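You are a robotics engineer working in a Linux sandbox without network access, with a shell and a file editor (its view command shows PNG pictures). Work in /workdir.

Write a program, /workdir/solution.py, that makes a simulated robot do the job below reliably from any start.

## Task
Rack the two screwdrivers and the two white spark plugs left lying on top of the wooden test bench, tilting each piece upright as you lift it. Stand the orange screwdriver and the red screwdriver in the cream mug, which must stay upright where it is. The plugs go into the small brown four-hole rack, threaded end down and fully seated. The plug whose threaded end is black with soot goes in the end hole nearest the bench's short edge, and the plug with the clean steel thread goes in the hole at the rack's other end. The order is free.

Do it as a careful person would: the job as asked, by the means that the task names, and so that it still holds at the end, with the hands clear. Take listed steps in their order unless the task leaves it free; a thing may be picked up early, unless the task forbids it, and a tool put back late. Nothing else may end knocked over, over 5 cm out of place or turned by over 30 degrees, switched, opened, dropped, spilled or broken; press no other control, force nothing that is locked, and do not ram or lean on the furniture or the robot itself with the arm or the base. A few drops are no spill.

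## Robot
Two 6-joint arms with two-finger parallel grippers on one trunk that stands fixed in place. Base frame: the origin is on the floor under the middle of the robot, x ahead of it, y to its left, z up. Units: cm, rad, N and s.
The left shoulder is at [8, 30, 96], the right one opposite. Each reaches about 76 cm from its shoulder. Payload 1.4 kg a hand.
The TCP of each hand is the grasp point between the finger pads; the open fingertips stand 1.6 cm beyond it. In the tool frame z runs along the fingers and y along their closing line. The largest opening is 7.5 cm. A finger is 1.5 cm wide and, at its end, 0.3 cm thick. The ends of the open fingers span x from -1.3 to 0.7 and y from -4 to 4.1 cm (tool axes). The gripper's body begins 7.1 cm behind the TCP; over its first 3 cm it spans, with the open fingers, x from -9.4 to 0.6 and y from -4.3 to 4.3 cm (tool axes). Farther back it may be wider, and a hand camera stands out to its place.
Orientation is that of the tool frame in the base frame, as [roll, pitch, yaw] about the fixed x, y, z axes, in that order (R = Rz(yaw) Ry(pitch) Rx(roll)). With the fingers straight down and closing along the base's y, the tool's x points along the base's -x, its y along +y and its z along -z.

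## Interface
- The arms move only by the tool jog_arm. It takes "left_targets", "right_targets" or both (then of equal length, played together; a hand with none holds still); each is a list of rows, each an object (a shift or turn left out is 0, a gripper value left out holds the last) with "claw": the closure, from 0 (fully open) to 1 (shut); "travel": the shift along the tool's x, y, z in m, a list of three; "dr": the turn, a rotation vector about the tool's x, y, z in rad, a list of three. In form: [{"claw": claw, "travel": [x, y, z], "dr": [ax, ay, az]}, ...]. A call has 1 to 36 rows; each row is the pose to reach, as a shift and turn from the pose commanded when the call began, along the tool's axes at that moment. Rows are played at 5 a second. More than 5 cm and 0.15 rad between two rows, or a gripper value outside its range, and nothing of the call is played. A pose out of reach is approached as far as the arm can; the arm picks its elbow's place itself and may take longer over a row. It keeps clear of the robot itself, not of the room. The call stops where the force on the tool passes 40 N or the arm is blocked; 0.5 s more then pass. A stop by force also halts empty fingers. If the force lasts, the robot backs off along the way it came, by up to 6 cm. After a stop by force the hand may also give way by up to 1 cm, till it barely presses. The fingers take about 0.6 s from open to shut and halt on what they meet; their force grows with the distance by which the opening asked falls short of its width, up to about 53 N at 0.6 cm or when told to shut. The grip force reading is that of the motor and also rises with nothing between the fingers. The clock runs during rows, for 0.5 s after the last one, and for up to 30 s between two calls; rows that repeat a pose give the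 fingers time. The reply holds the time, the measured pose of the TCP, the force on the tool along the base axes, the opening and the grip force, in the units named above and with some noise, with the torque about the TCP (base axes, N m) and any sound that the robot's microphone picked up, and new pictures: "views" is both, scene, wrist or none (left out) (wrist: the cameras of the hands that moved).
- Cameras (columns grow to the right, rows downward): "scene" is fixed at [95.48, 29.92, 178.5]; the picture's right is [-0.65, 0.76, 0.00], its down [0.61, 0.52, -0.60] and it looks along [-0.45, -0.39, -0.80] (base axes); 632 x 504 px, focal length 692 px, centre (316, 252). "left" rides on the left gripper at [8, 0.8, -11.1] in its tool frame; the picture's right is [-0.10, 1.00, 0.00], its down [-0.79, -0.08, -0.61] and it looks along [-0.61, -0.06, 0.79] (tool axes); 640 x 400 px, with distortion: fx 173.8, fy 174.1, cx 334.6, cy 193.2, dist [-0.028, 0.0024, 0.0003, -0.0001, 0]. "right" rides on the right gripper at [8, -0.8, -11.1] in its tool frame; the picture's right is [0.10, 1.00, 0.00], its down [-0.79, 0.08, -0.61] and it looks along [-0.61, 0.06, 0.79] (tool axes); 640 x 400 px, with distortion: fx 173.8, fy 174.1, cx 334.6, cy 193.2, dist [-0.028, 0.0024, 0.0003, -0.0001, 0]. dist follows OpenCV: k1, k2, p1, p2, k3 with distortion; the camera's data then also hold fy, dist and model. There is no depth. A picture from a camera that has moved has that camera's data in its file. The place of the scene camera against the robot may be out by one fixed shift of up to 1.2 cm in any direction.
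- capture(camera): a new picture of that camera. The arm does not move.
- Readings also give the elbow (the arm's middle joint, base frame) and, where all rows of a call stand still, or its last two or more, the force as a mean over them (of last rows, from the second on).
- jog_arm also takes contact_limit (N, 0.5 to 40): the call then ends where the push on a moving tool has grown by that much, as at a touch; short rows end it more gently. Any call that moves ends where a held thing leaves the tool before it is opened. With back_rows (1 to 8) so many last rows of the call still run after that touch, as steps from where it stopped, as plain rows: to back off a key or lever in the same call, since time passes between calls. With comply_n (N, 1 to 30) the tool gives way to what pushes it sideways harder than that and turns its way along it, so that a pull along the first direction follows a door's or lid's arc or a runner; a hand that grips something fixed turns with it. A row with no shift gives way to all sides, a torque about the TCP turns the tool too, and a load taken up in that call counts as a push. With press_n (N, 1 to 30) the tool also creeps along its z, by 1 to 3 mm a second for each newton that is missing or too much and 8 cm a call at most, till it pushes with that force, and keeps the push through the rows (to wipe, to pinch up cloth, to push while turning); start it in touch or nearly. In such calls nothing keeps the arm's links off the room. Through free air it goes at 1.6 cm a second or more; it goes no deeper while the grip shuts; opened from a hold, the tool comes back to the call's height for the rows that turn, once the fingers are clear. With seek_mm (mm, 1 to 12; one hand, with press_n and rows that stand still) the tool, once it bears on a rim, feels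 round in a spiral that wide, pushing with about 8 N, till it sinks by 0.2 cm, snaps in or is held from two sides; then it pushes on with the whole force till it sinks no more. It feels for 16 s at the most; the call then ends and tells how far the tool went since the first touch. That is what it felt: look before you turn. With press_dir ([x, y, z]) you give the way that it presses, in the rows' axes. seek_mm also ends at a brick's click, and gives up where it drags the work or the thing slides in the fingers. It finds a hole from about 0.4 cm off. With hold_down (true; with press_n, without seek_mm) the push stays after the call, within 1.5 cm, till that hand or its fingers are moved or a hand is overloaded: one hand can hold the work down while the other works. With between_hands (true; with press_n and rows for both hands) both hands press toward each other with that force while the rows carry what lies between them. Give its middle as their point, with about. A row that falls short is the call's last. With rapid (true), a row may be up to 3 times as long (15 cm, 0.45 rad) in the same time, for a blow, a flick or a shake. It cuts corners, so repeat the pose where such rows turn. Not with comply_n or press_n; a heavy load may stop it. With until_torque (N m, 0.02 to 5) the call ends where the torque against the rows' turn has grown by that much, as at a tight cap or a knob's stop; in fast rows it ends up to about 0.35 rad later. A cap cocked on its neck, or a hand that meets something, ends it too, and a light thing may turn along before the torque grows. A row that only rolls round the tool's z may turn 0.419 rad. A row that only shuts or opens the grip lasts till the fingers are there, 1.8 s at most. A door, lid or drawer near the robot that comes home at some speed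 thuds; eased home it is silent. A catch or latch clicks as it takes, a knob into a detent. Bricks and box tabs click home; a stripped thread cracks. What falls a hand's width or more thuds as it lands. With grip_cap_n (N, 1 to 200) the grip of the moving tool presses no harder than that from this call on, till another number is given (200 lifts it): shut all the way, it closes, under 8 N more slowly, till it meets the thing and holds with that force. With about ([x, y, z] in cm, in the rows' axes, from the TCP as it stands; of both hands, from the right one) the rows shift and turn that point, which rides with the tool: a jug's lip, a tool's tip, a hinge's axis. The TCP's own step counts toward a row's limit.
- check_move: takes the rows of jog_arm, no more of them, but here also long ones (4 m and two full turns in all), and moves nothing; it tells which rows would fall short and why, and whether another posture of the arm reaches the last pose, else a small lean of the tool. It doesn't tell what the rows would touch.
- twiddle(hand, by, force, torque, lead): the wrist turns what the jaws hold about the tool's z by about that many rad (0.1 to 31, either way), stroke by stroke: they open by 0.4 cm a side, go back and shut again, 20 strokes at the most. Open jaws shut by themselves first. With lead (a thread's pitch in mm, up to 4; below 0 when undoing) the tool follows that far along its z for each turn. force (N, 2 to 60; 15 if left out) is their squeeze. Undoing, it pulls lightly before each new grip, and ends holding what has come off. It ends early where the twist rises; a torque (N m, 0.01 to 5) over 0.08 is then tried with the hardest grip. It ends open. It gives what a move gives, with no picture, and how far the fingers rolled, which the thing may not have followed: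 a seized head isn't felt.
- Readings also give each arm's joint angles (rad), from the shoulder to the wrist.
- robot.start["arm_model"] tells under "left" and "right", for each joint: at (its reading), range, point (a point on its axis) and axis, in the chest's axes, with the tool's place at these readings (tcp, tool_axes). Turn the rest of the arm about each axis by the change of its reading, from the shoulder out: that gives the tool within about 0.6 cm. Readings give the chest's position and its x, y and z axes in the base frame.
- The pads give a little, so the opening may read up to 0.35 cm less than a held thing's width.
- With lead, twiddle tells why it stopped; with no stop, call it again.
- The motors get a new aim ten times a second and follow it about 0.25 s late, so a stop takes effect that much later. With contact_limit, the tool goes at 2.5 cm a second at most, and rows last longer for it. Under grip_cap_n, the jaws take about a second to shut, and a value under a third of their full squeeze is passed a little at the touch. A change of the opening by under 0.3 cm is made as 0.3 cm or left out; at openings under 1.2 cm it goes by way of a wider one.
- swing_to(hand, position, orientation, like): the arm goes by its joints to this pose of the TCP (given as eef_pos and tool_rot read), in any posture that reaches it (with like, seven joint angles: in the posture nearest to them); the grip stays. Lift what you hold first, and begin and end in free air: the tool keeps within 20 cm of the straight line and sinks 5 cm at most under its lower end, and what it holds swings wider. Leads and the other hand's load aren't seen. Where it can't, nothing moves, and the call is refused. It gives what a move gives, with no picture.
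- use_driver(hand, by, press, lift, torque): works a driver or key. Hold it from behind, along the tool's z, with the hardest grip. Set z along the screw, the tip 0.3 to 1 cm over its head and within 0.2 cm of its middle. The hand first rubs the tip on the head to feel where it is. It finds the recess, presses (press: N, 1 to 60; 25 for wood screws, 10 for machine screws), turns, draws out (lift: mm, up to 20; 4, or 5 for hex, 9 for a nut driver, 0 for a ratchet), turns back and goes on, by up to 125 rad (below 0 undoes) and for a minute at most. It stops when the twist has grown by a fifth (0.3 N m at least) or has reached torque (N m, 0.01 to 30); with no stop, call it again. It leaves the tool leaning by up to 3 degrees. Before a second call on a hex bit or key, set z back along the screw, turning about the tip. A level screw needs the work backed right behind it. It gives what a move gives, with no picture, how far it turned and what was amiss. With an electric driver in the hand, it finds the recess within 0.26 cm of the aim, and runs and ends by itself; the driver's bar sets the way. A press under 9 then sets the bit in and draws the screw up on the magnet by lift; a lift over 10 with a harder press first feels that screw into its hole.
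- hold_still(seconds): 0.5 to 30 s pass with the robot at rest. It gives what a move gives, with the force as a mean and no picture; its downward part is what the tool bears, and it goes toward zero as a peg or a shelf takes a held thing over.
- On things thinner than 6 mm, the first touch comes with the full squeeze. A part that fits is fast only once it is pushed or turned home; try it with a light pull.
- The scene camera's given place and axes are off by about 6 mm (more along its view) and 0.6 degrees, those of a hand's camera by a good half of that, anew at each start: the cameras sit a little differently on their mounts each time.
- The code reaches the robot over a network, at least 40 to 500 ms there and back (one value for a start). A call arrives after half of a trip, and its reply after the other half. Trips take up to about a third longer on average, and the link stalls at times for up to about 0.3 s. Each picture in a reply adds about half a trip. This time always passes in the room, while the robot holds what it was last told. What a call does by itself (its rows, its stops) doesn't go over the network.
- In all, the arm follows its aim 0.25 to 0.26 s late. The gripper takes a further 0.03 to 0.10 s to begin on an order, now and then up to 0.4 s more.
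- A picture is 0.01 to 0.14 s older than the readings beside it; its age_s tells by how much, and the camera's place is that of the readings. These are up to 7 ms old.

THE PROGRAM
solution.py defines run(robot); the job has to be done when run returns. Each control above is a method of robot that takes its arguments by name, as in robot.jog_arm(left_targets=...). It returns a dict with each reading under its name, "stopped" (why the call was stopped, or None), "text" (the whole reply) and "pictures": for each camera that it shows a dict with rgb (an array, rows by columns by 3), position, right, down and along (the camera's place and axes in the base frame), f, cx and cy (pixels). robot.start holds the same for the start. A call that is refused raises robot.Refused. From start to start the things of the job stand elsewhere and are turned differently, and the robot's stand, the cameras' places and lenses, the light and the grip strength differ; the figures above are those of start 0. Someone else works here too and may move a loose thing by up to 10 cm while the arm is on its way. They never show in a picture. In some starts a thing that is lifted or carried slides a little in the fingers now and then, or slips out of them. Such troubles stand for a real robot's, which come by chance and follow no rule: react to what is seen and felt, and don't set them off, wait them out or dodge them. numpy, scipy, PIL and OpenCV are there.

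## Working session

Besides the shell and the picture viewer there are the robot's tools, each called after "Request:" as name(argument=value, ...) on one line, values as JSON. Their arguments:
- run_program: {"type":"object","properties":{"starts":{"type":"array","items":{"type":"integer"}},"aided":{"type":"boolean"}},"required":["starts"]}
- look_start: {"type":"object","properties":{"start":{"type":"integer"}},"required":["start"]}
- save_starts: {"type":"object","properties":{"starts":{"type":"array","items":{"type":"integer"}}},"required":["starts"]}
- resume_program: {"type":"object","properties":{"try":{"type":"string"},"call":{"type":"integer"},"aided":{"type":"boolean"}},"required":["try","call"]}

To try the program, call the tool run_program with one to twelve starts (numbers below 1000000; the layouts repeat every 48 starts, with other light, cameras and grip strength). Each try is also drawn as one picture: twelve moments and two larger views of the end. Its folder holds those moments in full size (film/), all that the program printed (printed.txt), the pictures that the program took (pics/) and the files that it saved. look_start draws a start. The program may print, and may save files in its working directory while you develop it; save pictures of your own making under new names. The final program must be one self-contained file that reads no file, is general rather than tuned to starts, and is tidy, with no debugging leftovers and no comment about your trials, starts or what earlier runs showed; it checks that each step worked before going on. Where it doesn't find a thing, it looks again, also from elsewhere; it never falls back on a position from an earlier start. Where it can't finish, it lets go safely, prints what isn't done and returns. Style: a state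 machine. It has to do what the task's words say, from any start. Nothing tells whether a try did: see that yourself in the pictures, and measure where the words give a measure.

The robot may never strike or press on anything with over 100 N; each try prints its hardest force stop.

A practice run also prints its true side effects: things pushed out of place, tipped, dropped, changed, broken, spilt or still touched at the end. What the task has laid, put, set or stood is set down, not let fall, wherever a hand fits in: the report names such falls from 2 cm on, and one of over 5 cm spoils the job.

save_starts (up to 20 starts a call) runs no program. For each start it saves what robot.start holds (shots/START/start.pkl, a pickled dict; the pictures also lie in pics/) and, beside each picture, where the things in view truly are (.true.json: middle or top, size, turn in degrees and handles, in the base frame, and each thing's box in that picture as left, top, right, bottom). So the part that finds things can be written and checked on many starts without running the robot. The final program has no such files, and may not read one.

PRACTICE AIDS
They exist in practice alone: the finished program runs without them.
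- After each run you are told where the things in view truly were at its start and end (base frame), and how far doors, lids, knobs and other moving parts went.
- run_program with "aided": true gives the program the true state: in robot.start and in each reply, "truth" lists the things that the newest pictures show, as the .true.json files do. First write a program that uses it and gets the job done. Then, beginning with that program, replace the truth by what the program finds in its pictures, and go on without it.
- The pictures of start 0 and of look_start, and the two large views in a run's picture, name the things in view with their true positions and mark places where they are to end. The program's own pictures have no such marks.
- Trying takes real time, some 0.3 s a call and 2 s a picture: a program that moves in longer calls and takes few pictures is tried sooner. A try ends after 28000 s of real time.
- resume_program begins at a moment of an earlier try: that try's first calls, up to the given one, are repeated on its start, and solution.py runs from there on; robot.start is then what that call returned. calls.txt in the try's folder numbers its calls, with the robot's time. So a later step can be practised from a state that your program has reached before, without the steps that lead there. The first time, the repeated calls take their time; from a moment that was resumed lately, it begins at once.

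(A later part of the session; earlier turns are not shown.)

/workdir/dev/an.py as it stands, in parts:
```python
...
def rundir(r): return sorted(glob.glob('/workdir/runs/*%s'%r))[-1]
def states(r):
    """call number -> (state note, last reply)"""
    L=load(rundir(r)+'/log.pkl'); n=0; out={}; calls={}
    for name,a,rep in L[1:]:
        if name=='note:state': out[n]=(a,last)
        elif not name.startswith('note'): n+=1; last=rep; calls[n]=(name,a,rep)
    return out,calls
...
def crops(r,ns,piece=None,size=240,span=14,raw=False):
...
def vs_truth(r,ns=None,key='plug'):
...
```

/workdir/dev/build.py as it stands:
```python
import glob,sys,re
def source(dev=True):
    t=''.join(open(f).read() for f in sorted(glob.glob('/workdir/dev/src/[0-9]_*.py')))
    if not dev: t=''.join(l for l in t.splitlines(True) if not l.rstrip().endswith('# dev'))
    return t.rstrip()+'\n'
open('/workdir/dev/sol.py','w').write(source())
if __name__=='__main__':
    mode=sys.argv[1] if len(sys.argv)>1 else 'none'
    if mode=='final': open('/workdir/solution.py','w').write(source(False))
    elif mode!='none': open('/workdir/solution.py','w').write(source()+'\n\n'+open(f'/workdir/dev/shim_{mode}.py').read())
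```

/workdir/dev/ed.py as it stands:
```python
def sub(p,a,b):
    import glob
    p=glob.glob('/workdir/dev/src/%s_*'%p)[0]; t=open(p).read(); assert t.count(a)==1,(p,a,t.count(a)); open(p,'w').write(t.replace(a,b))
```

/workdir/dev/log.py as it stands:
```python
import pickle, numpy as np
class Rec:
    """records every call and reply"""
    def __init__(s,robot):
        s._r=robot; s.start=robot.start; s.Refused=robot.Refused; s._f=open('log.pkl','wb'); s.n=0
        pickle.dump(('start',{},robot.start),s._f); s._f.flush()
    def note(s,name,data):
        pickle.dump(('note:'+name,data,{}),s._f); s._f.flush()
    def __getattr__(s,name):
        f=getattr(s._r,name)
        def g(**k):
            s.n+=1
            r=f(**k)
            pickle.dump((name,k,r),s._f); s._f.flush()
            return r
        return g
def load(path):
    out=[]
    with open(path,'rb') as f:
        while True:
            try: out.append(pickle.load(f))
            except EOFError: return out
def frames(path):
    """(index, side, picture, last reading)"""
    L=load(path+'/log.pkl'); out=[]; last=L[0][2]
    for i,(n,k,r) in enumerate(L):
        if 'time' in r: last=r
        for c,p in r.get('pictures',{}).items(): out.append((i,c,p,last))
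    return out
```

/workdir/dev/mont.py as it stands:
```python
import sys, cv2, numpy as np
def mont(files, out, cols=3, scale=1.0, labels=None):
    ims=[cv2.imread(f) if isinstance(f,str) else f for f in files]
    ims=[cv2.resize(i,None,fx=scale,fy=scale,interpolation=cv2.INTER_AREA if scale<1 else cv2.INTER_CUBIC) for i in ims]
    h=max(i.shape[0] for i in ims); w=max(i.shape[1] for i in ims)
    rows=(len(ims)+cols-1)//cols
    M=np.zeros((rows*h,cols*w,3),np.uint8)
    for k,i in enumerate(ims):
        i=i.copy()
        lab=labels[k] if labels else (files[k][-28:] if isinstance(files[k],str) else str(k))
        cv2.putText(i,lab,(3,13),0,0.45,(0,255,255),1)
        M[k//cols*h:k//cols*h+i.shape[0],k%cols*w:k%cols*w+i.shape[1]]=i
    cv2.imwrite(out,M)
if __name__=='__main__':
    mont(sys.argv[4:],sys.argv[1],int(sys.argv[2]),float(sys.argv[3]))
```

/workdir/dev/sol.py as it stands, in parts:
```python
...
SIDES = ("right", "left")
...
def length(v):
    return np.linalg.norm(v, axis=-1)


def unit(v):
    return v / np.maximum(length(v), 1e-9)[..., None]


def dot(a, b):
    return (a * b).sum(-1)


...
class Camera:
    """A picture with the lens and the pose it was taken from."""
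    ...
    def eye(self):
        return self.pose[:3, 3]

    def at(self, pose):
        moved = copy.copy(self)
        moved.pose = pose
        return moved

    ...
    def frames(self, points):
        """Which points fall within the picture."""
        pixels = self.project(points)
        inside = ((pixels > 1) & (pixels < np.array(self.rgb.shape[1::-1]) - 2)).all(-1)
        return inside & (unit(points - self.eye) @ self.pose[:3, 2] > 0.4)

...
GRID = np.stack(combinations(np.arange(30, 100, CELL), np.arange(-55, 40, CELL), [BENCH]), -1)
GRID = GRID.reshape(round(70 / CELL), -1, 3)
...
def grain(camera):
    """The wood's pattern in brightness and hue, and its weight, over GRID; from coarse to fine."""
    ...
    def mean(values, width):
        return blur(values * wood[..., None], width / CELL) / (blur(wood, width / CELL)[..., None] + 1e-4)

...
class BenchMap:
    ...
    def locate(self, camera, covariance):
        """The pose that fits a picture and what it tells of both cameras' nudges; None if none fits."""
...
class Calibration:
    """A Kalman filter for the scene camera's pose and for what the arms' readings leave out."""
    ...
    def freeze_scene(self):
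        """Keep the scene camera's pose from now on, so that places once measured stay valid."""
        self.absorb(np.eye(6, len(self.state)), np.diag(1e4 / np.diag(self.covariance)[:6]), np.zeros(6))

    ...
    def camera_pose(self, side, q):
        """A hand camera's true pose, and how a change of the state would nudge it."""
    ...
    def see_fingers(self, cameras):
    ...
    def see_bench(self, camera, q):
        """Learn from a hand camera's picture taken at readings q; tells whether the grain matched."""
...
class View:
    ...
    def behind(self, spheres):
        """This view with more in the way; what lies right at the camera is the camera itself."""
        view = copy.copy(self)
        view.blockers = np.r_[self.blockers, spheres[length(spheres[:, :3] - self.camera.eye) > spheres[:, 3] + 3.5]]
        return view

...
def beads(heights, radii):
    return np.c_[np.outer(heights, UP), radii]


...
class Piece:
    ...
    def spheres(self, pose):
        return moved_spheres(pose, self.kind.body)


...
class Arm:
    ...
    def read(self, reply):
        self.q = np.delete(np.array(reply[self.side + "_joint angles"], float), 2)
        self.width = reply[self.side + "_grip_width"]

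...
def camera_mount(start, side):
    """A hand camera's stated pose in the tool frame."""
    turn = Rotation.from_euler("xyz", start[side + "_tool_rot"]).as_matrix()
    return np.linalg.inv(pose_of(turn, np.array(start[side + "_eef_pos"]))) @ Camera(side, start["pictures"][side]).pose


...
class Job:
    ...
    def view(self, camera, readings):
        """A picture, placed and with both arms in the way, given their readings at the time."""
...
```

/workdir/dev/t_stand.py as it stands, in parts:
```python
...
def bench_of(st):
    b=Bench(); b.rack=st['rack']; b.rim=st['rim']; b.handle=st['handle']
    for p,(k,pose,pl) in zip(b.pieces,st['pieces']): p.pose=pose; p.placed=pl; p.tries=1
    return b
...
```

```bash
cd /workdir/dev; cat > /tmp/a.py <<'E'
import sys; sys.path.insert(0,'/workdir/dev')
from an import *
S,C=states('011_start13')
for n in range(191,200):
    name,a,rep=C[n]
    print(n,[(np.round(100*np.array(r['travel']),2).tolist(),np.round(1000*np.array(r.get('dr',[0,0,0]))).tolist()) for r in a['left_targets']], rep['time'], rep['left_eef_pos'])
print(C[192][2]['text'])
E
python /tmp/a.py
```

```text
191 [([1.28, 0.17, 0.83], [2.0, 22.0, -1.0]), ([2.59, 0.25, 1.53], [6.0, 45.0, -6.0]), ([2.59, 0.25, 1.53], [6.0, 45.0, -6.0])] 456.0 [68.76, 17.19, 98.57]
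192 [([-0.56, -0.08, -0.36], [-2.0, -9.0, 1.0]), ([-0.26, -0.02, -0.27], [-1.0, -4.0, 0.0]), ([-0.26, -0.02, -0.27], [-1.0, -4.0, 0.0])] 457.3 [68.36, 17.15, 97.04]
193 [([-0.17, -0.1, -0.12], [-2.0, -5.0, 1.0]), ([-0.74, -0.05, -0.36], [-2.0, -14.0, 5.0]), ([-1.29, -0.0, -0.61], [-3.0, -24.0, 9.0]), ([-1.29, -0.0, -0.61], [-3.0, -24.0, 9.0])] 458.9 [68.89, 17.12, 99.27]
194 [([0.22, 0.04, 0.4], [-3.0, 1.0, -3.0]), ([0.73, 0.09, 0.6], [-3.0, 11.0, -7.0]), ([1.25, 0.14, 0.79], [-2.0, 20.0, -10.0]), ([1.25, 0.14, 0.79], [-2.0, 20.0, -10.0])] 460.4 [68.84, 17.24, 98.69]
195 [([0.0, 0.0, 0.0], [0, 0, 0])] 461.3 [68.84, 17.24, 98.67]
196 [([-0.89, -0.13, -0.61], [-1.0, -15.0, 6.0]), ([-0.41, -0.09, -0.55], [-2.0, -3.0, 1.0]), ([-0.41, -0.09, -0.55], [-2.0, -3.0, 1.0])] 463.8 [68.58, 17.18, 98.08]
197 [([-0.15, -0.1, 0.03], [3.0, -5.0, 3.0]), ([-0.37, 0.03, -0.07], [1.0, -10.0, 5.0]), ([-0.37, 0.03, -0.07], [1.0, -10.0, 5.0])] 465.1 [68.62, 17.27, 98.4]
198 [([0.49, -0.08, 0.27], [1.0, 12.0, -4.0]), ([0.65, 0.04, 0.39], [-1.0, 12.0, -3.0]), ([0.65, 0.04, 0.39], [-1.0, 12.0, -3.0])] 466.4 [68.61, 17.27, 98.19]
199 [([-0.48, -0.13, -0.3], [1.0, -8.0, 1.0]), ([-0.64, -0.02, -0.34], [-2.0, -13.0, 4.0]), ([-0.64, -0.02, -0.34], [-2.0, -13.0, 4.0])] 467.8 [68.61, 17.25, 98.53]
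time: 457.3
left_eef_pos: [68.36, 17.15, 97.04]
left_tool_rot: [-3.032, 0.972, 2.777]
left_force: [-2.0, 0.7, -1.0]
left_wrist_torque: [0.01, 0.03, -0.04]
left_grip_width: 1.18
left_grip_force: 57.8
left_joint angles: [0.134, 0.852, 0.0, 0.922, 0.422, 1.272, -0.134]
left_elbow: [27.69, 27.11, 113.4]
right_eef_pos: [27.9, -40.6, 105.45]
right_tool_rot: [-3.14, 0.442, 2.693]
right_force: [-0.4, -0.2, 1.2]
right_wrist_torque: [0.0, 0.04, 0.06]
right_grip_width: 3.77
right_grip_force: 0.1
right_joint angles: [-0.449, -0.304, 0.0, 1.798, 1.206, 1.574, 0.0]
right_elbow: [0.68, -27.39, 121.21]
left joints allow a turn about the tool's z of: [1.92, -2.094]
chest position: [-0.01, 0.0, 96.01]
chest axes: [[1.0, 0.0, 0.0], [0.0, 1.0, 0.0], [0.0, 0.0, 1.0]]
```

```bash
cd /workdir/runs/011_start15; grep -E "^[0-9]+ (grasp|width|setdown|short|sunk|off|STATE (recover|search))" notes.txt | cut -c1-150 | awk '$1>110'
```

```text
112 off [-0.05  0.01 -0.01]
113 sunk 0.22
114 sunk -0.24
114 short [-0.01  0.02 -0.24]
121 grasp clean plug right 14.83 [ 0.78  0.22 -0.59] [-1.11 -0.32  4.33] 3.00
128 width 1.94
130 setdown False 10.01 [47.83 -8.21 87.14] [-0.97 -0.26  0.  ]
132 off [-0.35 -0.06  2.32]
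134 off [ 0.48  0.12 -0.36]
135 sunk 0.11
135 short [0.08 0.08 0.11]
142 grasp clean plug left 0.01 [ 0.81  0.   -0.59] [-0.88  0.    6.05] 3.80
151 width 1.15
153 setdown True 0.00 [65.54 16.09 87.2 ] [0. 0. 1.]
156 off [-0.05  0.06  4.01]
161 off [-0.09 -0.02 -0.21]
162 sunk 0.88
163 sunk 0.95
164 sunk 0.97
164 short [ 1.08 -0.25  0.97]
166 off [-0.48 -0.09 -0.71]
169 off [ 0.13  0.11 -0.11]
172 off [-0.08 -0.12 -0.94]
174 off [0.09 0.05 1.08]
178 off [0.02 0.04 0.1 ]
179 sunk 3.03
179 short [ 1.26 -0.28  3.03]
181 off [-0.15  0.15 -0.22]
185 off [-0.07  0.06  0.07]
186 sunk 1.19
187 sunk 1.14
188 sunk 1.14
188 short [ 1.22 -0.24  1.14]
189 setdown False 9.20 [44.29 27.83 87.14] [-0.26 -0.97  0.  ]
192 off [0.48 1.19 2.11]
194 off [0.15 0.01 0.37]
195 sunk -0.02
195 short [-0.06  0.04 -0.02]
202 grasp clean plug left 0.00 [ 0.9   0.   -0.44] [-0.9   0.    5.87] 3.80
209 width 1.15
211 setdown True 0.00 [65.54 16.09 87.2 ] [0. 0. 1.]
214 off [-0.25  0.66  3.57]
219 off [-0.06  0.18  0.07]
221 off [-0.06  0.09 -0.06]
222 sunk -0.11
222 short [ 0.    0.04 -0.11]
230 grasp sooty plug right 9.00 [ 0.91  0.   -0.41] [-0.77  0.    4.18] 3.80
238 width 2.23
240 setdown False 9.00 [ 56.54 -20.54  87.14] [-0.71  0.71  0.  ]
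242 off [0.09 0.24 2.37]
244 off [ 0.03 -0.1   0.05]
245 sunk -0.02
245 short [-0.01 -0.06 -0.02]
252 grasp sooty plug right 0.00 [ 0.86  0.   -0.52] [-0.89  0.    5.96] 3.80
260 width 1.15
262 setdown True 0.00 [50.54 16.41 87.2 ] [0. 0. 1.]
264 off [0.15 0.19 3.11]
269 off [0.1  0.11 0.03]
270 sunk 0.50
271 sunk 0.45
272 sunk 0.50
272 short [0.54 0.36 0.5 ]
274 off [0.03 0.12 0.01]
275 sunk 0.58
276 sunk -0.01
276 short [ 0.29  0.23 -0.01]
```

```bash
cd /workdir/dev; cat > t_ins.py <<'E'
# true offset of the plug's tip from the hole before and after each descent
from an import *
import re
for r in sys.argv[1:]:
    S,C=states(r); N=open(rundir(r)+'/notes.txt').read().splitlines()
    holes={t['name'][:5]:np.array(t['top']) for t in C[1][2].get('truth',[]) if 'hole' in t['name']}
    for n,(nm,a,rep) in C.items():
        for t in rep.get('truth',[]):
            if 'hole' in t['name']: holes[t['name'][:5]]=np.array(t['top'])
    final=False
    for i,l in enumerate(N):
        if ' setdown ' in l: final='True' in l
        m=re.match(r'(\d+) STATE lower (\w+) plug (\w+)',l)
        if m and final:
            n=int(m[1]); key={'clean':'spare','sooty':'fouled'}[m[2]]; h=holes['fourt' if m[2]=='clean' else 'first']
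            end=[int(x.split()[0]) for x in N[i+1:] if ' STATE ' in x][0]
            out=[]
            for k in range(n,end+2):
                t=[t for t in C[k][2].get('truth',[]) if key in t['name'] and 'centre' in t]
                if t: out.append('%s/%d'%(np.round(np.array(t[0]['centre'])-h-[0,0,4.1],1),t[0]['tilt']))
            q=np.delete(np.array(C[n][2][m[3]+'_joint angles']),2)
            print(r[-7:],n,m[2][:2],m[3][0],'el%.2f'%q[2],' '.join(out).replace('  ',' '))
E
python t_ins.py $(ls ../runs | grep -E "^(007|009|010|011)") 2>&1 | cut -c1-200
```

```text
_start1 171 cl l el1.09 [0.1 0. 3.9]/1 [0.1 0. 0.3]/1 [0. 0. 0.3]/1 [ 0.  0.1 -0. ]/0
_start1 222 so r el0.93 [0.2 0. 4. ]/1 [0.4 0.2 0.5]/1 [0.4 0.2 0.5]/1 [0.2 0.1 3.5]/1 [0.2 0.1 3.7]/1
_start1 226 so r el0.92 [0.2 0.1 3.7]/1 [0.2 0.1 0.5]/1 [0.2 0.1 0.4]/1 [0.1 0. 3.3]/1 [0.1 0. 3.3]/1
_start1 232 so r el0.93 [0.2 0. 4.1]/1 [0.1 0. 0.5]/1 [0.1 0. 0.5]/1 [0.1 0. 3.9]/1 [ -2.8 -23.1  2. ]/82
_start1 267 so r el0.95 [0.1 0. 3.4]/0 [ 0.2 0.1 -0. ]/1 [ 0.2 0.1 -0. ]/1 [ 0.2 0.2 -0. ]/0
_start2 166 cl l el0.89 [0. 0.1 3.9]/2 [0. 0.1 0.1]/2 [0. 0.1 0.1]/2 [-0.1 0.2 -0. ]/0
_start2 222 so r el0.92 [0.1 0.1 3.5]/5 [0.1 0.2 0.4]/6 [0.1 0.2 0.4]/5 [0. 0.1 3.2]/5 [0. 0.1 3.3]/5
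_start2 233 so r el0.92 [0. 0. 3.7]/5 [ 0. 0. -0.]/5 [ 0. 0. -0.]/5 [ 0.2 0.1 -0. ]/0
_start3 173 cl l el0.93 [0. 0. 4.]/3 [ 0.1 -0.1 -0. ]/3 [ 0.1 -0.1 -0. ]/3 [ 0.2 -0.2 -0. ]/0
_start3 244 so r el0.87 [0.1 0.1 3.8]/5 [0.2 0.1 0.4]/5 [0.2 0.1 0.4]/5 [0.2 0.1 3.1]/4 [0.2 0.1 3.1]/4
_start3 251 so r el0.87 [0.2 0.1 3.9]/5 [0.9 0.5 2.4]/3 [0.9 0.5 2.4]/3 [0.1 0.1 4. ]/1 [0.1 0.1 4. ]/1
_start3 255 so r el0.87 [0.1 0.1 4. ]/1 [ 0.1 0. -0. ]/1 [ 0.1 0. -0. ]/1 [ 0.1 0. -0. ]/0
_start4 143 cl l el1.07 [0.1 0. 4. ]/1 [0.2 0. 0.2]/1 [0.2 0. 0.2]/1 [ 0.1 0.1 -0. ]/0
_start4 168 so r el0.87 [0. 0.1 4.2]/0 [ 0.1 0.1 -0. ]/0 [ 0.1 0.1 -0. ]/0 [ 0.1 0.2 -0. ]/0
start10 145 cl l el1.03 [-0.1 0.  4. ]/1 [ 0. 0. -0.]/1 [ 0. 0. -0.]/1 [ 0. 0. -0.]/0
start10 178 so r el0.90 [0. 0.1 3.3]/0 [ 0.  0.2 -0. ]/1 [ 0.1 0.2 -0. ]/1 [ 0.2 0.2 -0. ]/1 [ 0.2 0.2 -0. ]/1 [ 0.1 0.2 -0. ]/0
_start5 100 cl r el1.22 [-0.1 -0.1 4.1]/1 [-0.2 -0.1 0.4]/1 [-0.1 0. -0. ]/1 [-0.1 0. -0. ]/1 [ 0.  0.1 -0. ]/0
_start5 128 so r el1.81 [ 0. -0.1 3.7]/1 [ 0.1 -0.1 -0. ]/1 [ 0.1 -0.1 -0. ]/1 [ 0.1 -0.1 -0. ]/0
_start6 205 cl l el1.26 [0. 0. 3.9]/0 [ 0.1 -0.1 0.3]/1 [0.1 0. 0.2]/1 [ 0.1 0. -0. ]/0
_start6 316 so r el0.94 [ 0. -0.1 3.9]/4 [ 0. -0.1 -0. ]/3 [ 0. -0.1 -0. ]/3 [ 0.2 0. -0. ]/0
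_start7 152 cl l el1.22 [-0.2 -0.1 3.8]/1 [-0.2 -0.2 -0. ]/1 [-0.2 -0.2 -0. ]/1 [-0.2 -0.2 -0. ]/0
_start7 202 so l el1.76 [0.1 0. 3.8]/0 [ 0.2 -0.1 -0. ]/1 [ 0.2 -0.1 -0. ]/1 [ 0.2 -0.1 -0. ]/0
_start8 188 cl l el0.83 [4.2 0.3 2.3]/1 [ 4.7 0.2 -0. ]/1 [ 5.1 0.3 -1.2]/2 [ 5.1 0.3 -1.2]/2 [ 5.2 0.3 -1.2]/0
_start8 224 so r el0.57 [ 5.2 -0.8 3.7]/5 [ 6. -0.1 2.4]/9 [ 6. -0.1 2.4]/9 [ 5.3 -0.7 3.3]/4 [ 5.3 -0.7 3.3]/4
_start8 228 so r el0.60 [ 5.3 -0.7 3.3]/4 [6.2 0. 2.5]/10 [6.2 0. 2.5]/10 [ 5.2 -0.7 3.3]/4 [ 5.2 -0.7 3.3]/4
_start8 232 so r el0.62 [ 5.2 -0.7 3.3]/4 [6.1 0. 2.4]/8 [6.1 0. 2.4]/8 [ 5.2 -0.5 3. ]/3 [ -0.2 -26.5  2.1]/79
_start8 292 so r el0.73 [ 5.3 -0.9 3.7]/2 [ 6.1 -0.2 2.4]/0 [ 6.1 -0.2 2.4]/0 [ 5.2 -0.9 3.2]/5 [ 5.2 -0.9 3.2]/5
_start8 296 so r el0.76 [ 5.2 -0.9 3.2]/5 [ 6.2 -0.1 2.4]/0 [ 6.2 -0.1 2.4]/0 [ 5.2 -0.9 3.8]/5 [ 5.2 -0.9 3.8]/5
_start8 307 so r el0.76 [ 5.3 -1.3 3.7]/5 [ 6.1 -0.6 2.4]/2 [ 6.1 -0.6 2.4]/2 [ 5.3 -1.3 3.8]/6 [ 5.3 -16.  -4.3]/89
_start8 356 so r el0.56 [ 5.5 -1.2 4.2]/7 [ 6. -0.7 2.4]/6 [ 6. -0.7 2.4]/6 [ 5.4 -1.3 3.4]/1 [ 5.4 -1.3 3.4]/1
_start8 364 so r el0.59 [ 5.3 -1.2 4.1]/2 [ 6. -0.7 2.4]/4 [ 6. -0.7 2.4]/4 [ 5.4 -1.2 4. ]/1 [ 5.5 -1.2 4. ]/1
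_start8 372 so r el0.58 [ 5.5 -1.5 4.4]/1 [ 6.3 -0.7 2.4]/5 [ 6.3 -0.7 2.4]/5 [ 5.7 -1.3 4.8]/2 [ -3.9 -22.6 -3.9]/85
_start8 428 so l el1.13 [ 5. -0.1 2.8]/1 [ 5.3 -0.1 -0. ]/0 [ 5.3 0. -0. ]/1 [ 5.3 0. -0. ]/1 [ 5.3 0. -0. ]/1 [ 4.9 -0.3 3.1]/4 [ 4.9 -0.3 3.1]/4
_start8 446 so l el1.11 [ 5. -0.2 2.8]/4 [ 5.1 -0.1 -0. ]/3 [ 5.3 -0.1 -0. ]/2 [ 5.2 -0.1 -0. ]/1 [ 5.2 -0.1 -0. ]/1 [ 4.8 -0.2 2.7]/5 [ 4.8 -0.2 2.7]/5
_start8 456 so l el1.12 [ 4.9 -0.2 2.8]/5 [ 5.1 -0.1 -0. ]/4 [ 5.3 -0.1 -0. ]/3 [ 5.3 0. -0. ]/2 [ 5.3 0. -0. ]/2 [ 5. -0.2 2.5]/5 [1.8 7.6 5.4]/99
_start8 490 so l el1.05 [5.1 0.2 4. ]/3 [5.2 0.2 0.5]/3 [5.2 0.2 0.4]/3 [5.1 0.1 0.4]/4 [5.1 0.1 0.4]/4 [ 5.1 -0.1 3.8]/3 [ 5.1 -0.1 3.8]/3
_start8 496 so l el1.03 [ 5.1 -0.1 3.8]/3 [ 5. 0. -0.]/3 [ 5. 0. -0.]/3 [ 5.1 0.2 -0. ]/0
_start9 171 cl l el1.16 [ 0. -0.1 4.4]/1 [ 0. -0.1 0.2]/1 [ 0. -0.1 0.2]/1 [ 0. -0.2 -0. ]/0
_start9 198 so r el0.86 [0.2 0.1 3.7]/3 [0.4 0.2 0.5]/1 [0.5 0.3 0.5]/2 [0.6 0.4 0.6]/4 [0.6 0.4 0.6]/4 [0. 0. 3.3]/7 [0. 0. 3.3]/7
_start9 204 so r el0.86 [0. 0. 3.3]/7 [0.1 0.1 0.2]/7 [ 0.3 0.3 -0. ]/6 [ 0.3 0.3 -0. ]/6 [ 0.  0.1 -0. ]/0
start19 168 cl l el1.25 [0. 0.1 3.9]/1 [ 0.1 0.1 -0. ]/1 [ 0.1 0. -0. ]/0
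start19 213 so l el1.79 [0.2 0.1 3.9]/1 [ 0.2 0.2 -0. ]/1 [ 0.2 0.1 -0. ]/0
start31 90 cl r el1.28 [-0.1 0.  3.8]/0 [-0.1 0.1 0.2]/0 [ 0.  0.1 -0. ]/0 [ 0.  0.1 -0. ]/0
start31 113 so r el1.90 [0.1 0.1 4. ]/2 [0. 0.1 0.2]/2 [-0.1 0.1 -0. ]/0
_start5 85 cl r el1.22 [0.1 0. 3.7]/1 [ 0. -0.1 -0. ]/1 [ 0. 0. -0.]/0
_start5 178 so r el1.80 [0. 0. 3.9]/1 [-0.2 -0.1 0.2]/1 [-0.1 0. -0. ]/0
_start8 256 cl l el0.88 [-0.1 0.1 3.5]/4 [ 0. 0. -0.]/6 [-0.2 0.1 -0. ]/3
_start8 296 so l el2.07 [0.1 0.1 4. ]/1 [0.2 0.1 0.1]/0 [ 0.2 0.1 -0. ]/0
start11 165 cl l el0.95 [-0.2 0.  3.5]/1 [-0.1 -0.1 -0. ]/1 [-0.2 -0.1 -0. ]/0
start11 219 so r el0.90 [0.1 0.1 4. ]/0 [0.1 0.1 0.2]/0 [ 0.1 0.1 -0. ]/0 [ 0.1 0.1 -0. ]/0
start12 147 cl l el1.15 [0.1 0.2 3.8]/1 [0.1 0.2 0.1]/1 [ 0.1 0.2 -0. ]/0
start12 172 so r el0.88 [0.2 0.2 3.7]/0 [ 0.3 0.2 -0. ]/1 [ 0.2 0.1 -0. ]/0
start13 200 cl l el0.88 [ 0. -0.1 4.2]/1 [ 0.4 -0.2 0.5]/1 [ 0.4 -0.2 0.5]/1 [ 0.5 -0.3 0.5]/1 [-0.7 0.6 -0. ]/21
start13 283 cl l el0.84 [-0.1 0.  4. ]/0 [ 0.1 0. -0. ]/0 [ 0. 0. -0.]/0
start13 358 cl l el0.91 [-0.1 0.  3.7]/1 [ 0. 0. -0.]/1 [ 0.1 0. -0. ]/0
start14 137 cl l el1.31 [0. 0. 3.8]/0 [ 0.1 0. -0. ]/0 [ 0.2 0. -0. ]/0
start14 184 so r el0.90 [0.1 0. 3.8]/1 [ 0.1 0. -0. ]/1 [ 0.1 -0.1 -0. ]/0
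start15 161 cl l el1.01 [-0.4 0.6 3.1]/1 [0.1 0.5 0.5]/2 [0.4 0.4 0.5]/1 [0.5 0.4 0.5]/3 [-0.5 0.5 2.6]/7 [-0.5 0.5 2.7]/7
start15 178 cl l el1.21 [-0.4 0.8 3.3]/0 [0.7 0.5 2.4]/4 [-0.6 0.9 3. ]/1 [-0.6 0.9 3. ]/1
start15 185 cl l el1.21 [-0.5 0.8 3.2]/1 [-0.1 0.6 0.5]/1 [0.3 0.4 0.5]/3 [0.5 0.4 0.5]/3 [-0.5 0.4 3.3]/6 [-22.  8.6  4.9]/94
start15 221 cl l el0.87 [-0.2 0.1 3.9]/1 [ 0.  0.1 -0. ]/1 [ 0. 0. -0.]/0
start15 269 so r el0.87 [0.1 0.2 3.9]/1 [0.1 0.3 0.5]/1 [0.2 0.4 0.5]/1 [0.3 0.5 0.5]/0 [-0.1 0.3 3.9]/2 [-0.1 0.3 3.9]/2
start15 274 so r el0.87 [-0.1 0.3 3.9]/2 [0. 0.3 0.5]/2 [ 0.1 0.3 -0. ]/1 [ 0.  0.3 -0. ]/0
start16 128 cl l el1.26 [0.1 0.1 3.7]/4 [0.1 0.1 0.2]/4 [ 0.1 0.1 -0. ]/4
start16 175 so r el0.86 [0.1 0.3 3.9]/1 [ 0.  0.1 -0. ]/1 [ 0.  0.2 -0. ]/0
start17 154 cl l el1.13 [0.1 0.1 4.1]/1 [-0.1 0.2 0.1]/1 [-0.1 0.2 -0. ]/0
start17 178 so r el0.93 [0. 0.1 3.9]/4 [ 0.  0.2 -0. ]/4 [ 0.2 0.1 -0. ]/0
start18 137 cl l el0.96 [0. 0. 4.1]/3 [0. 0.1 0.1]/3 [-0.2 0. -0. ]/0
start18 163 so r el0.94 [0. 0. 3.8]/1 [ 0. 0. -0.]/1 [ 0. 0. -0.]/0
```

```bash
cd /workdir/dev; awk '$1>=142 && $1<=222' ../runs/011_start15/notes.txt | grep -E "^[0-9]+ (bench|held)" | cut -c1-120; cat > /tmp/a.py <<'E'
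import sys; sys.path.insert(0,'/workdir/dev')
from an import *
S,C=states('011_start15')
vs_truth('011_start15',[n for n in S if 142<=n<=226],'clean')
ims,lab=crops('011_start15',[153,156,161,178],'clean',300,14)
mont(ims,'m1.png',4,1,lab)
E
python /tmp/a.py | cut -c1-100
```

```text
146 bench True [0.74 31.78] [ 0.11 -0.03  0.43] [-0.27  0.07 -0.68]
148 bench True [0.70 27.64] [-0.02 -0.21 -0.18] [-0.21 -0.04 -0.17]
153 bench True [0.70 26.86] [ 0.12 -0.14 -0.11] [-0.11 -0.   -0.09]
153 held [-0.04 -0.05  0.07] 0.09
156 bench False [0.35 9.29] [ 0.12 -0.14 -0.11] [-0.11 -0.   -0.09]
156 held [-0.03  0.02  0.83] 0.83
161 bench False [0.41 10.90] [ 0.12 -0.14 -0.11] [-0.11 -0.   -0.09]
161 held [-0.09  0.05  0.04] 0.11
166 bench False [0.34 9.01] [ 0.12 -0.14 -0.11] [-0.11 -0.   -0.09]
166 held [-0.38 -0.01  0.11] 0.39
169 bench False [0.36 9.24] [ 0.12 -0.14 -0.11] [-0.11 -0.   -0.09]
169 held [ 0.19  0.01 -0.1 ] 0.46
172 bench False [0.31 7.96] [ 0.12 -0.14 -0.11] [-0.11 -0.   -0.09]
172 held [-0.19  0.01 -0.94] 0.95
174 bench False [0.34 8.67] [ 0.12 -0.14 -0.11] [-0.11 -0.   -0.09]
174 held [ 0.14 -0.01  1.13] 1.15
178 bench False [0.36 8.94] [ 0.12 -0.14 -0.11] [-0.11 -0.   -0.09]
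178 held [ 0.03 -0.02  0.05] 0.06
181 bench False [0.36 8.87] [ 0.12 -0.14 -0.11] [-0.11 -0.   -0.09]
181 held [0.01 0.02 0.03] 0.06
185 bench False [0.35 8.86] [ 0.12 -0.14 -0.11] [-0.11 -0.   -0.09]
185 held [-0.04 -0.03  0.02] 0.05
192 bench True [0.66 26.58] [-0.68 -0.26  0.66] [-0.12  0.28 -0.09]
192 held [-0.29 -0.01 -1.06] 1.10
194 bench True [0.70 25.77] [-0.12 -0.11  0.23] [ 0.01  0.17 -0.05]
194 held [-0.06 -0.    0.1 ] 0.43
199 bench True [0.69 27.11] [-0.06 -0.07  0.03] [ 0.01 -0.01 -0.02]
205 bench True [0.67 28.01] [-0.09  0.2   0.05] [0.01 0.02 0.  ]
207 bench True [0.71 25.49] [-0.17 -0.3  -0.03] [-0.06 -0.05  0.06]
211 bench True [0.69 25.55] [ 0.12 -0.03  0.05] [ 0.    0.03 -0.05]
211 held [ 0.04 -0.04  0.11] 0.30
214 bench True [0.59 17.60] [-0.1  -0.79 -0.2 ] [-0.11  0.52  0.2 ]
214 held [-0.39 -0.    0.13] 0.40
219 bench True [0.62 13.89] [-0.02 -0.31  0.02] [-0.05  0.25  0.09]
219 held [ 0.01 -0.05  0.02] 0.12
221 bench True [0.62 13.86] [ 0.01 -0.02  0.08] [-0.06  0.17  0.01]
221 held [ 0.07 -0.03  0.01] 0.07
142 clean  mine [43.9  -9.68 87.04] tilt 90 | true-mine [-0.4   0.58 -0.04] tilt 90 size [2.4, 2.0, 
146 clean  mine [44.01 -9.78 87.04] tilt 90 | true-mine [-0.51  0.68 -0.04] tilt 90 size [2.4, 2.0, 
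148 clean  mine [44.02 -9.79 87.04] tilt 90 | true-mine [-0.52  0.69 -0.04] tilt 90 size [2.4, 2.0, 
153 clean  mine [44.01 -9.64 90.96] tilt 90 | true-mine [-0.51  0.64  0.04] tilt 90 size [2.4, 2.0, 
156 clean  mine [65.33 16.21 99.21] tilt 2 | true-mine [-1.43  1.39 -0.51] tilt 3 size [2.4, 2.0, 8.
161 clean  mine [65.47 16.07 94.99] tilt 0 | true-mine [-1.37  1.53 -0.59] tilt 1 size [2.4, 2.0, 8.
166 clean  mine [65.21 15.99 94.49] tilt 2 | true-mine [-1.21  1.51 -0.49] tilt 7 size [2.4, 2.0, 8.
169 clean  mine [65.8  16.22 95.09] tilt 2 | true-mine [-1.5   1.28 -0.39] tilt 5 size [2.4, 2.0, 8.
172 clean  mine [65.59 16.03 94.26] tilt 2 | true-mine [-1.29  1.67  0.44] tilt 3 size [2.4, 2.0, 8.
174 clean  mine [65.68 16.15 96.28] tilt 1 | true-mine [-1.48  1.65 -0.78] tilt 1 size [2.4, 2.0, 8.
178 clean  mine [65.55 16.14 95.3 ] tilt 0 | true-mine [-1.45  1.66 -0.7 ] tilt 0 size [2.4, 2.0, 8.
181 clean  mine [65.4  16.23 94.98] tilt 0 | true-mine [-1.5   1.67 -0.68] tilt 1 size [2.4, 2.0, 8.
185 clean  mine [65.47 16.15 95.27] tilt 0 | true-mine [-1.47  1.65 -0.77] tilt 1 size [2.4, 2.0, 8.
192 clean  mine [43.77 25.04 93.78] tilt 89 | true-mine [-1.17  0.46  0.02] tilt 95 size [2.4, 2.0, 
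194 clean  mine [43.39 23.88 91.77] tilt 93 | true-mine [-1.19  0.62  0.23] tilt 96 size [2.4, 2.0, 
199 clean  mine [43.25 23.99 87.04] tilt 90 | true-mine [-1.25  0.41 -0.04] tilt 90 size [2.4, 2.0, 
202 clean  mine [43.23 23.95 87.04] tilt 90 | true-mine [-1.23  0.45 -0.04] tilt 90 size [2.4, 2.0, 
205 clean  mine [43.29 23.94 87.04] tilt 90 | true-mine [-1.29  0.46 -0.04] tilt 90 size [2.4, 2.0, 
207 clean  mine [43.29 23.93 87.04] tilt 90 | true-mine [-1.29  0.47 -0.04] tilt 90 size [2.4, 2.0, 
211 clean  mine [43.36 23.92 91.69] tilt 90 | true-mine [-1.16  0.48  0.01] tilt 90 size [2.4, 2.0, 
214 clean  mine [65.07 16.7  98.77] tilt 3 | true-mine [-1.17  0.9   0.03] tilt 3 size [2.4, 2.0, 8.
219 clean  mine [65.48 16.27 95.27] tilt 0 | true-mine [-1.18  0.93  0.03] tilt 1 size [2.4, 2.0, 8.
221 clean  mine [65.48 16.19 95.14] tilt 0 | true-mine [-1.18  0.91  0.06] tilt 1 size [2.4, 2.0, 8.
226 clean  mine [65.6  16.1  91.16] tilt 1 | true-mine [-1.1   0.9   0.14] tilt 0 size [2.4, 2.0, 8.
```

View /workdir/dev/m1.png

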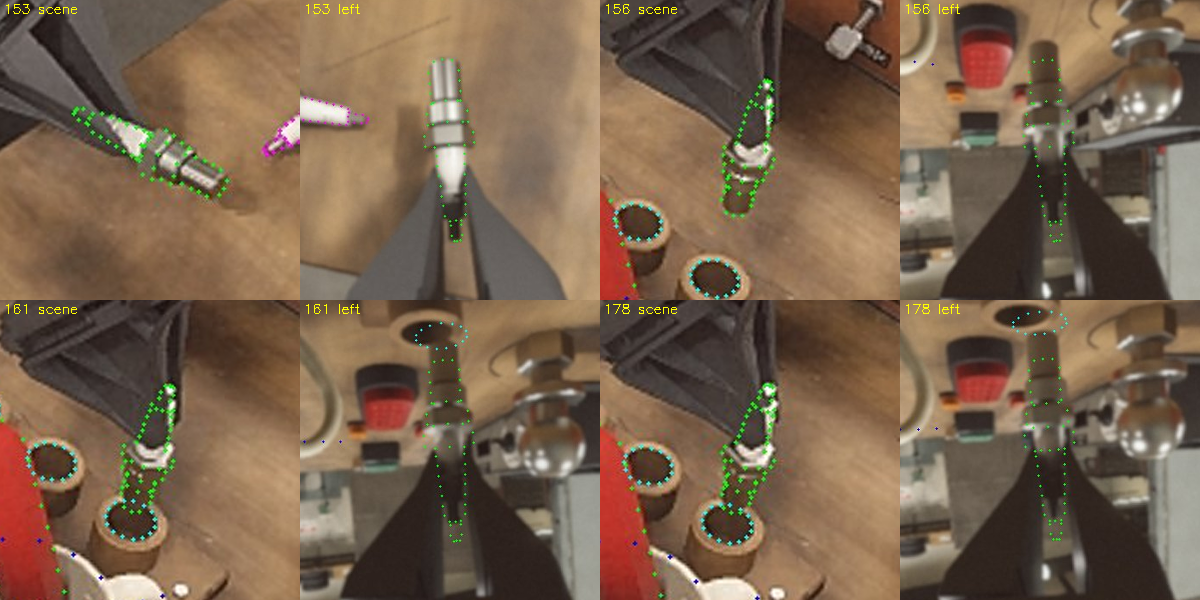

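```bash
cd /workdir/dev; cat > t_match.py <<'E'
import re,glob,collections,numpy as np
rows=collections.defaultdict(list)
for f in sorted(glob.glob('/workdir/runs/0[01][0179]_*/notes.txt')):
    if f.split('/')[3][:3] not in ('007','009','010','011'): continue
    st=None; final=None
    for l in open(f):
        m=re.match(r'(\d+) STATE (\w+) (\w+ (\w+))?',l)
        if m: st=(m[2],m[4])
        if ' setdown ' in l: final='True' in l
        m=re.match(r'(\d+) bench (\w+) \[([-\d.]+) ([-\d.]+)\]',l)
        if m:
            k=st+((final,) if st[0] in('align','release') else ())
            rows[k].append((m[2]=='True',float(m[3]),float(m[4]),f.split('/')[3],int(m[1])))
for k,v in rows.items():
    print(k,len(v),'ok %.2f'%np.mean([x[0] for x in v]),'match pct',np.percentile([x[1] for x in v],[5,25,50]).round(2))
for x in rows[('align','plug',True)]:
    if x[1]<0.5: print(x)
E
python t_match.py
```

```text
('survey', 'right') 40 ok 1.00 match pct [0.56 0.65 0.68]
('approach', 'screwdriver') 172 ok 0.99 match pct [0.49 0.58 0.63]
('grip', 'screwdriver') 117 ok 0.96 match pct [0.48 0.56 0.63]
('align', 'screwdriver', False) 67 ok 0.97 match pct [0.5  0.56 0.62]
('lower', 'screwdriver') 35 ok 0.60 match pct [0.16 0.5  0.59]
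('release', 'screwdriver', False) 33 ok 1.00 match pct [0.47 0.53 0.62]
('align', 'screwdriver', True) 103 ok 0.06 match pct [0.   0.5  0.61]
('release', 'screwdriver', True) 44 ok 0.39 match pct [0.   0.44 0.6 ]
('approach', 'plug') 198 ok 0.97 match pct [0.53 0.63 0.68]
('grip', 'plug') 136 ok 0.97 match pct [0.53 0.61 0.68]
('align', 'plug', False) 85 ok 1.00 match pct [0.55 0.61 0.67]
('lower', 'plug') 64 ok 0.80 match pct [0.34 0.52 0.64]
('release', 'plug', False) 36 ok 1.00 match pct [0.54 0.61 0.68]
('align', 'plug', True) 155 ok 0.94 match pct [0.39 0.57 0.65]
('release', 'plug', True) 45 ok 1.00 match pct [0.53 0.62 0.66]
('search', 'plug') 2 ok 1.00 match pct [0.69 0.71 0.75]
('search', 'screwdriver') 2 ok 1.00 match pct [0.65 0.68 0.71]
(True, 0.48, 11.89, '009_start8', 222)
(True, 0.48, 12.33, '009_start8', 224)
(True, 0.48, 11.64, '009_start8', 228)
(True, 0.47, 11.43, '009_start8', 232)
(True, 0.48, 12.25, '009_start8', 282)
(True, 0.47, 12.16, '009_start8', 287)
(True, 0.48, 12.26, '009_start8', 292)
(True, 0.48, 11.85, '009_start8', 296)
(True, 0.47, 11.84, '009_start8', 300)
(True, 0.48, 12.3, '009_start8', 302)
(True, 0.47, 11.93, '009_start8', 307)
(True, 0.49, 12.83, '009_start8', 356)
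(True, 0.49, 12.12, '009_start8', 360)
(True, 0.49, 12.81, '009_start8', 364)
(True, 0.49, 13.18, '009_start8', 372)
(True, 0.44, 9.61, '011_start11', 213)
(False, 0.35, 9.29, '011_start15', 156)
(False, 0.41, 10.9, '011_start15', 161)
(False, 0.34, 9.01, '011_start15', 166)
(False, 0.36, 9.24, '011_start15', 169)
(False, 0.31, 7.96, '011_start15', 172)
(False, 0.34, 8.67, '011_start15', 174)
(False, 0.36, 8.94, '011_start15', 178)
(False, 0.36, 8.87, '011_start15', 181)
(False, 0.35, 8.86, '011_start15', 185)
```

```bash
cd /workdir/dev; cat > replay.py <<'E'
"""Replays the calibration of a logged run with the current code."""
from an import *
import sol
sol.note=lambda *a: None
def q_of(rep,side): return np.delete(np.array(rep[side+'_joint angles'],float),2)
def calibrate(r,upto,hook=None):
    L=load(rundir(r)+'/log.pkl'); start=L[0][2]
    calls=[e for e in L[1:] if not e[0].startswith('note')]
    cal=None; taken={'right':[],'left':[]}; frozen=False
    for n,(name,a,rep) in enumerate(calls,1):
        if n>upto: break
        P=rep.get('pictures',{})
        if cal is None and 'scene' in P:
            cal=Calibration(Camera('scene',P['scene']),{s:camera_mount(start,s) for s in SIDES}); continue
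        for s in SIDES:
            if s in P:
                c=Camera(s,P[s]); q=q_of(rep,s)
                if not frozen:
                    taken[s].append((c,q))
                    if len(taken[s])==5:
                        cal.see_fingers([c for c,_ in taken[s]])
                        for c,q in taken[s]: cal.see_bench(c,q)
                        if s=='left': cal.freeze_scene(); frozen=True
                else:
                    if hook: hook(n,cal,c,q,rep)
                    cal.see_bench(c,q)
    return cal,calls
E
cat > /tmp/a.py <<'E'
import sys; sys.path.insert(0,'/workdir/dev')
from replay import *
import pickle
cal,calls=calibrate('011_start15',155)
pickle.dump(cal,open('/tmp/cal15.pkl','wb'))
ims=[];lab=[]
def vis(layer): 
    a=np.clip(128+50*layer[...,0],0,255)*(layer[...,2]>0); return cv2.cvtColor(a.astype(np.uint8),cv2.COLOR_GRAY2BGR)[:, 200:]
for n in (156,161):
    rep=calls[n-1][2]; c=Camera('left',rep['pictures']['left']); q=q_of(rep,'left')
    e,J=cal.camera_pose('left',q); 
    print(n,np.sqrt(np.diag(J@cal.covariance@J.T)).round(4))
    ims.append(cv2.resize(c.rgb[...,::-1].astype(np.uint8),(560,350))); lab.append(str(n))
    ims.append(vis(grain(c.at(e))[2])); lab.append('g')
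ims.append(vis(cal.map.layers[2][0])); lab.append('map')
top=np.hstack([ims[0],ims[1],ims[4]]); bot=np.hstack([ims[2],ims[3],ims[4]])
cv2.imwrite('m1.png',np.vstack([top,bot]))
E
python /tmp/a.py
```

```text
156 [0.   0.   0.   0.1  0.13 0.09]
161 [0.   0.   0.   0.1  0.13 0.09]
```

View /workdir/dev/m1.png

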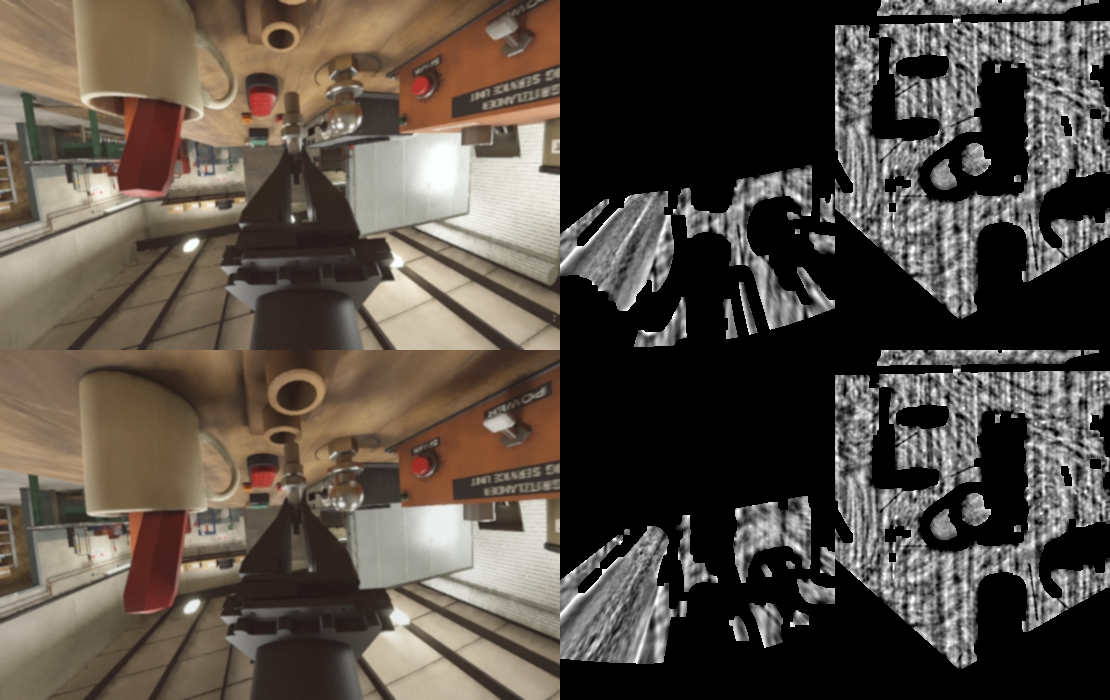

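```bash
cd /workdir/dev; cat > /tmp/e.py <<'E'
import sys; sys.path.insert(0,'/workdir/dev')
from ed import sub
sub(2,'''def blur(image, sigma):''','''def unblocked(eye, points, spheres):
    """Which points have none of these spheres between them and the eye."""
    centres = spheres[:, :3] - eye
    nearest = unit(points - eye) @ centres.T
    along = np.clip(nearest, 0, length(points - eye)[..., None])
    return (dot(centres, centres) - 2 * along * nearest + along ** 2 > spheres[:, 3] ** 2).all(-1)


def blur(image, sigma):''')
sub(3,'''        sight = points - self.camera.eye
        centres = self.blockers[:, :3] - self.camera.eye
        along = np.minimum(unit(sight) @ centres.T, length(sight)[..., None])
        miss = dot(centres, centres) - 2 * along * (unit(sight) @ centres.T) + along ** 2
        return self.camera.frames(points) & (miss > self.blockers[:, 3] ** 2).all(-1)
''','''        return self.camera.frames(points) & unblocked(self.camera.eye, points, self.blockers)
''')
sub(2,'''def grain(camera):''','''def grain(camera, blockers=NOTHING):''')
sub(2,'''    edges = np.hypot(''','''    wood[wood] = unblocked(camera.eye, GRID[wood], blockers)
    edges = np.hypot(''')
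sub(2,'''    def locate(self, camera, covariance):''','''    def locate(self, camera, covariance, blockers):''')
sub(2,'''layers, laid_from = grain(camera), camera''','''layers, laid_from = grain(camera, blockers), camera''')
sub(2,'''layers = grain(laid_from)''','''layers = grain(laid_from, blockers)''')
sub(2,'''    def see_bench(self, camera, q):''','''    def see_bench(self, camera, q, blockers=NOTHING):''')
sub(2,'''camera.at(expected), 2 * doubt)''','''camera.at(expected), 2 * doubt, blockers)''')
sub(1,'''SIDES = ("right", "left")
''','''SIDES = ("right", "left")
NOTHING = np.zeros((0, 4))  # Solid things are lists of spheres: x, y, z and radius.
''')
sub(3,'''self.camera, self.blockers = camera, np.zeros((0, 4))''','''self.camera, self.blockers = camera, NOTHING''')
sub(6,'''    def hiding(self, views, *looked_for):
        """The views with everything in the way that stands on the bench or is held, but for these."""
''','''    def cover(self, *looked_for):
        """Spheres over everything that stands on the bench or is held, but for these."""
''')
sub(6,'''        spheres = np.concatenate([spheres for name, spheres in cover.items() if name not in looked_for])
        return [view.behind(spheres) for view in views]
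''','''        return np.concatenate([spheres for name, spheres in cover.items() if name not in looked_for])

    def hiding(self, views, *looked_for):
        return [view.behind(self.cover(*looked_for)) for view in views]
''')
sub(6,'''beads([-3.4, -6.0], [4.0, 4.0])''','''beads([-3.4, -6.0, -8.0], [4.0, 4.0, 3.9])''')
sub(7,'''self.calibration.see_bench(camera, self.arm.q)''','''self.calibration.see_bench(camera, self.arm.q, self.bench.cover())''')
E
python /tmp/e.py; python build.py; cat > /tmp/a.py <<'E'
import sys; sys.path.insert(0,'/workdir/dev')
from replay import *
from t_stand import bench_of
import copy
r='011_start15'
S,C=states(r)
def hook(n,cal,c,q,rep):
    if n in (156,161,166,172,178,214,219):
        st=S[n][0]; b=bench_of(st); b.held=[p for p in b.pieces if p.name==st['held']][0]
        e,J=cal.camera_pose(c.name,q); doubt=J@cal.covariance@J.T+cal.PICTURE_NOISE[:6,:6]
        for bl,k in ((NOTHING,2),(b.cover(),2),(b.cover(),8)):
            old=cal.map.compare; got=[]
            def cmp(band,patch,poses,with_scene=False):
                if with_scene: got.append(poses[0])
                return old(band,patch,poses,with_scene)
            cal.map.compare=cmp
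            cal.map.locate(c.at(e),k*doubt,bl); del cal.map.compare
            tip=np.linalg.inv(e)@b.held.pose
            print(n,len(bl),k,np.round(cal.map.last,2),'tip moves',((got[0]@tip)-(e@tip))[:3,3])
calibrate(r,220,hook)
E
python /tmp/a.py
```

```text
156 0 2 [0.35 9.45] tip moves [-0.09  0.35  0.31]
156 63 2 [ 0.68 12.95] tip moves [-0.09  0.38  0.31]
156 63 8 [ 0.68 13.02] tip moves [-0.13  0.43  0.33]
161 0 2 [ 0.41 10.9 ] tip moves [-0.06  0.52  0.27]
161 63 2 [ 0.63 12.57] tip moves [-0.1   0.46  0.29]
161 63 8 [ 0.64 12.65] tip moves [-0.12  0.52  0.28]
166 0 2 [0.34 9.01] tip moves [-0.03  0.44  0.38]
166 63 2 [ 0.62 12.19] tip moves [-0.12  0.34  0.41]
166 63 8 [ 0.63 12.28] tip moves [-0.14  0.41  0.4 ]
172 0 2 [0.31 7.95] tip moves [0.13 0.71 0.35]
172 63 2 [ 0.62 11.17] tip moves [0.02 0.62 0.39]
172 63 8 [ 0.62 11.22] tip moves [0.03 0.68 0.38]
178 0 2 [0.36 8.94] tip moves [0.09 0.62 0.34]
178 63 2 [ 0.6  10.77] tip moves [0.05 0.58 0.35]
178 63 8 [ 0.61 10.83] tip moves [0.06 0.65 0.34]
214 0 2 [ 0.59 17.58] tip moves [-0.12  0.47  0.3 ]
214 63 2 [ 0.7  18.66] tip moves [-0.11  0.46  0.29]
214 63 8 [ 0.7  18.69] tip moves [-0.14  0.52  0.32]
219 0 2 [ 0.62 13.85] tip moves [-0.03  0.23  0.12]
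219 63 2 [ 0.69 14.5 ] tip moves [-0.03  0.22  0.13]
219 63 8 [ 0.7  14.62] tip moves [-0.08  0.29  0.16]
```

```bash
cd /workdir/dev; cat > /tmp/a.py <<'E'
import sys; sys.path.insert(0,'/workdir/dev')
from an import *
S,C=states('011_start13')
vs_truth('011_start13',[n for n in S if 76<=n<=97],'orange')
ims,lab=crops('011_start13',[79,85,87,91],'orange',300,24)
mont(ims,'m1.png',4,1,lab)
E
python /tmp/a.py | cut -c1-100; cat ../runs/01[01]*/notes.txt | awk '/ STATE /{s=$3" "$5} / setdown /{f=$3} / held /{if (s=="align screwdriver" && f=="True") print $NF}' | sort -n | tr '\n' ' '
```

```text
76 orange mine [ 41.23 -18.15  91.69] tilt 90 | true-mine [ 0.57 -0.55  0.01] tilt 179 size [3.0, 17
79 orange mine [ 73.07  -2.3  107.55] tilt 26 | true-mine [ 0.33 -0.3  -0.45] tilt 80 size [3.0, 17.
83 orange mine [ 73.48  -2.04 103.87] tilt 24 | true-mine [ 0.62 -0.46 -0.27] tilt 82 size [3.0, 17.
85 orange mine [ 73.59  -1.87 103.51] tilt 25 | true-mine [ 1.01 -0.83  0.59] tilt 78 size [3.0, 17.
87 orange mine [ 73.87  -2.54 109.2 ] tilt 26 | true-mine [ 0.43 -0.36 -0.5 ] tilt 75 size [3.0, 17.
91 orange mine [ 73.43  -1.75 104.04] tilt 25 | true-mine [ 0.87 -0.85  0.46] tilt 78 size [3.0, 17.
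93 orange mine [ 73.87  -2.21 105.67] tilt 25 | true-mine [ 0.53 -0.29 -0.37] tilt 78 size [3.0, 17.
95 orange mine [ 73.5   -1.81 103.38] tilt 25 | true-mine [ 1.   -0.79  0.52] tilt 79 size [3.0, 17.
97 orange mine [ 74.    -2.27 105.41] tilt 25 | true-mine [ 0.6  -0.33 -0.31] tilt 78 size [3.0, 17.
0.07 0.10 0.17 0.19 0.25 0.26 0.26 0.26 0.27 0.27 0.28 0.28 0.28 0.29 0.29 0.31 0.31 0.32 0.32 0.36 0.37 0.38 0.39 0.40 0.41 0.41 0.42 0.43 0.45 0.46 0.46 0.46 0.47 0.48 0.48 0.51 0.52 0.52 0.52 0.53 0.54 0.54 0.54 0.55 0.57 0.57 0.58 0.61 0.61 0.62 0.62 0.69 0.76 0.82 0.82 0.86 0.91 0.93 0.94 0.96 1.20 1.51 2.04 
```

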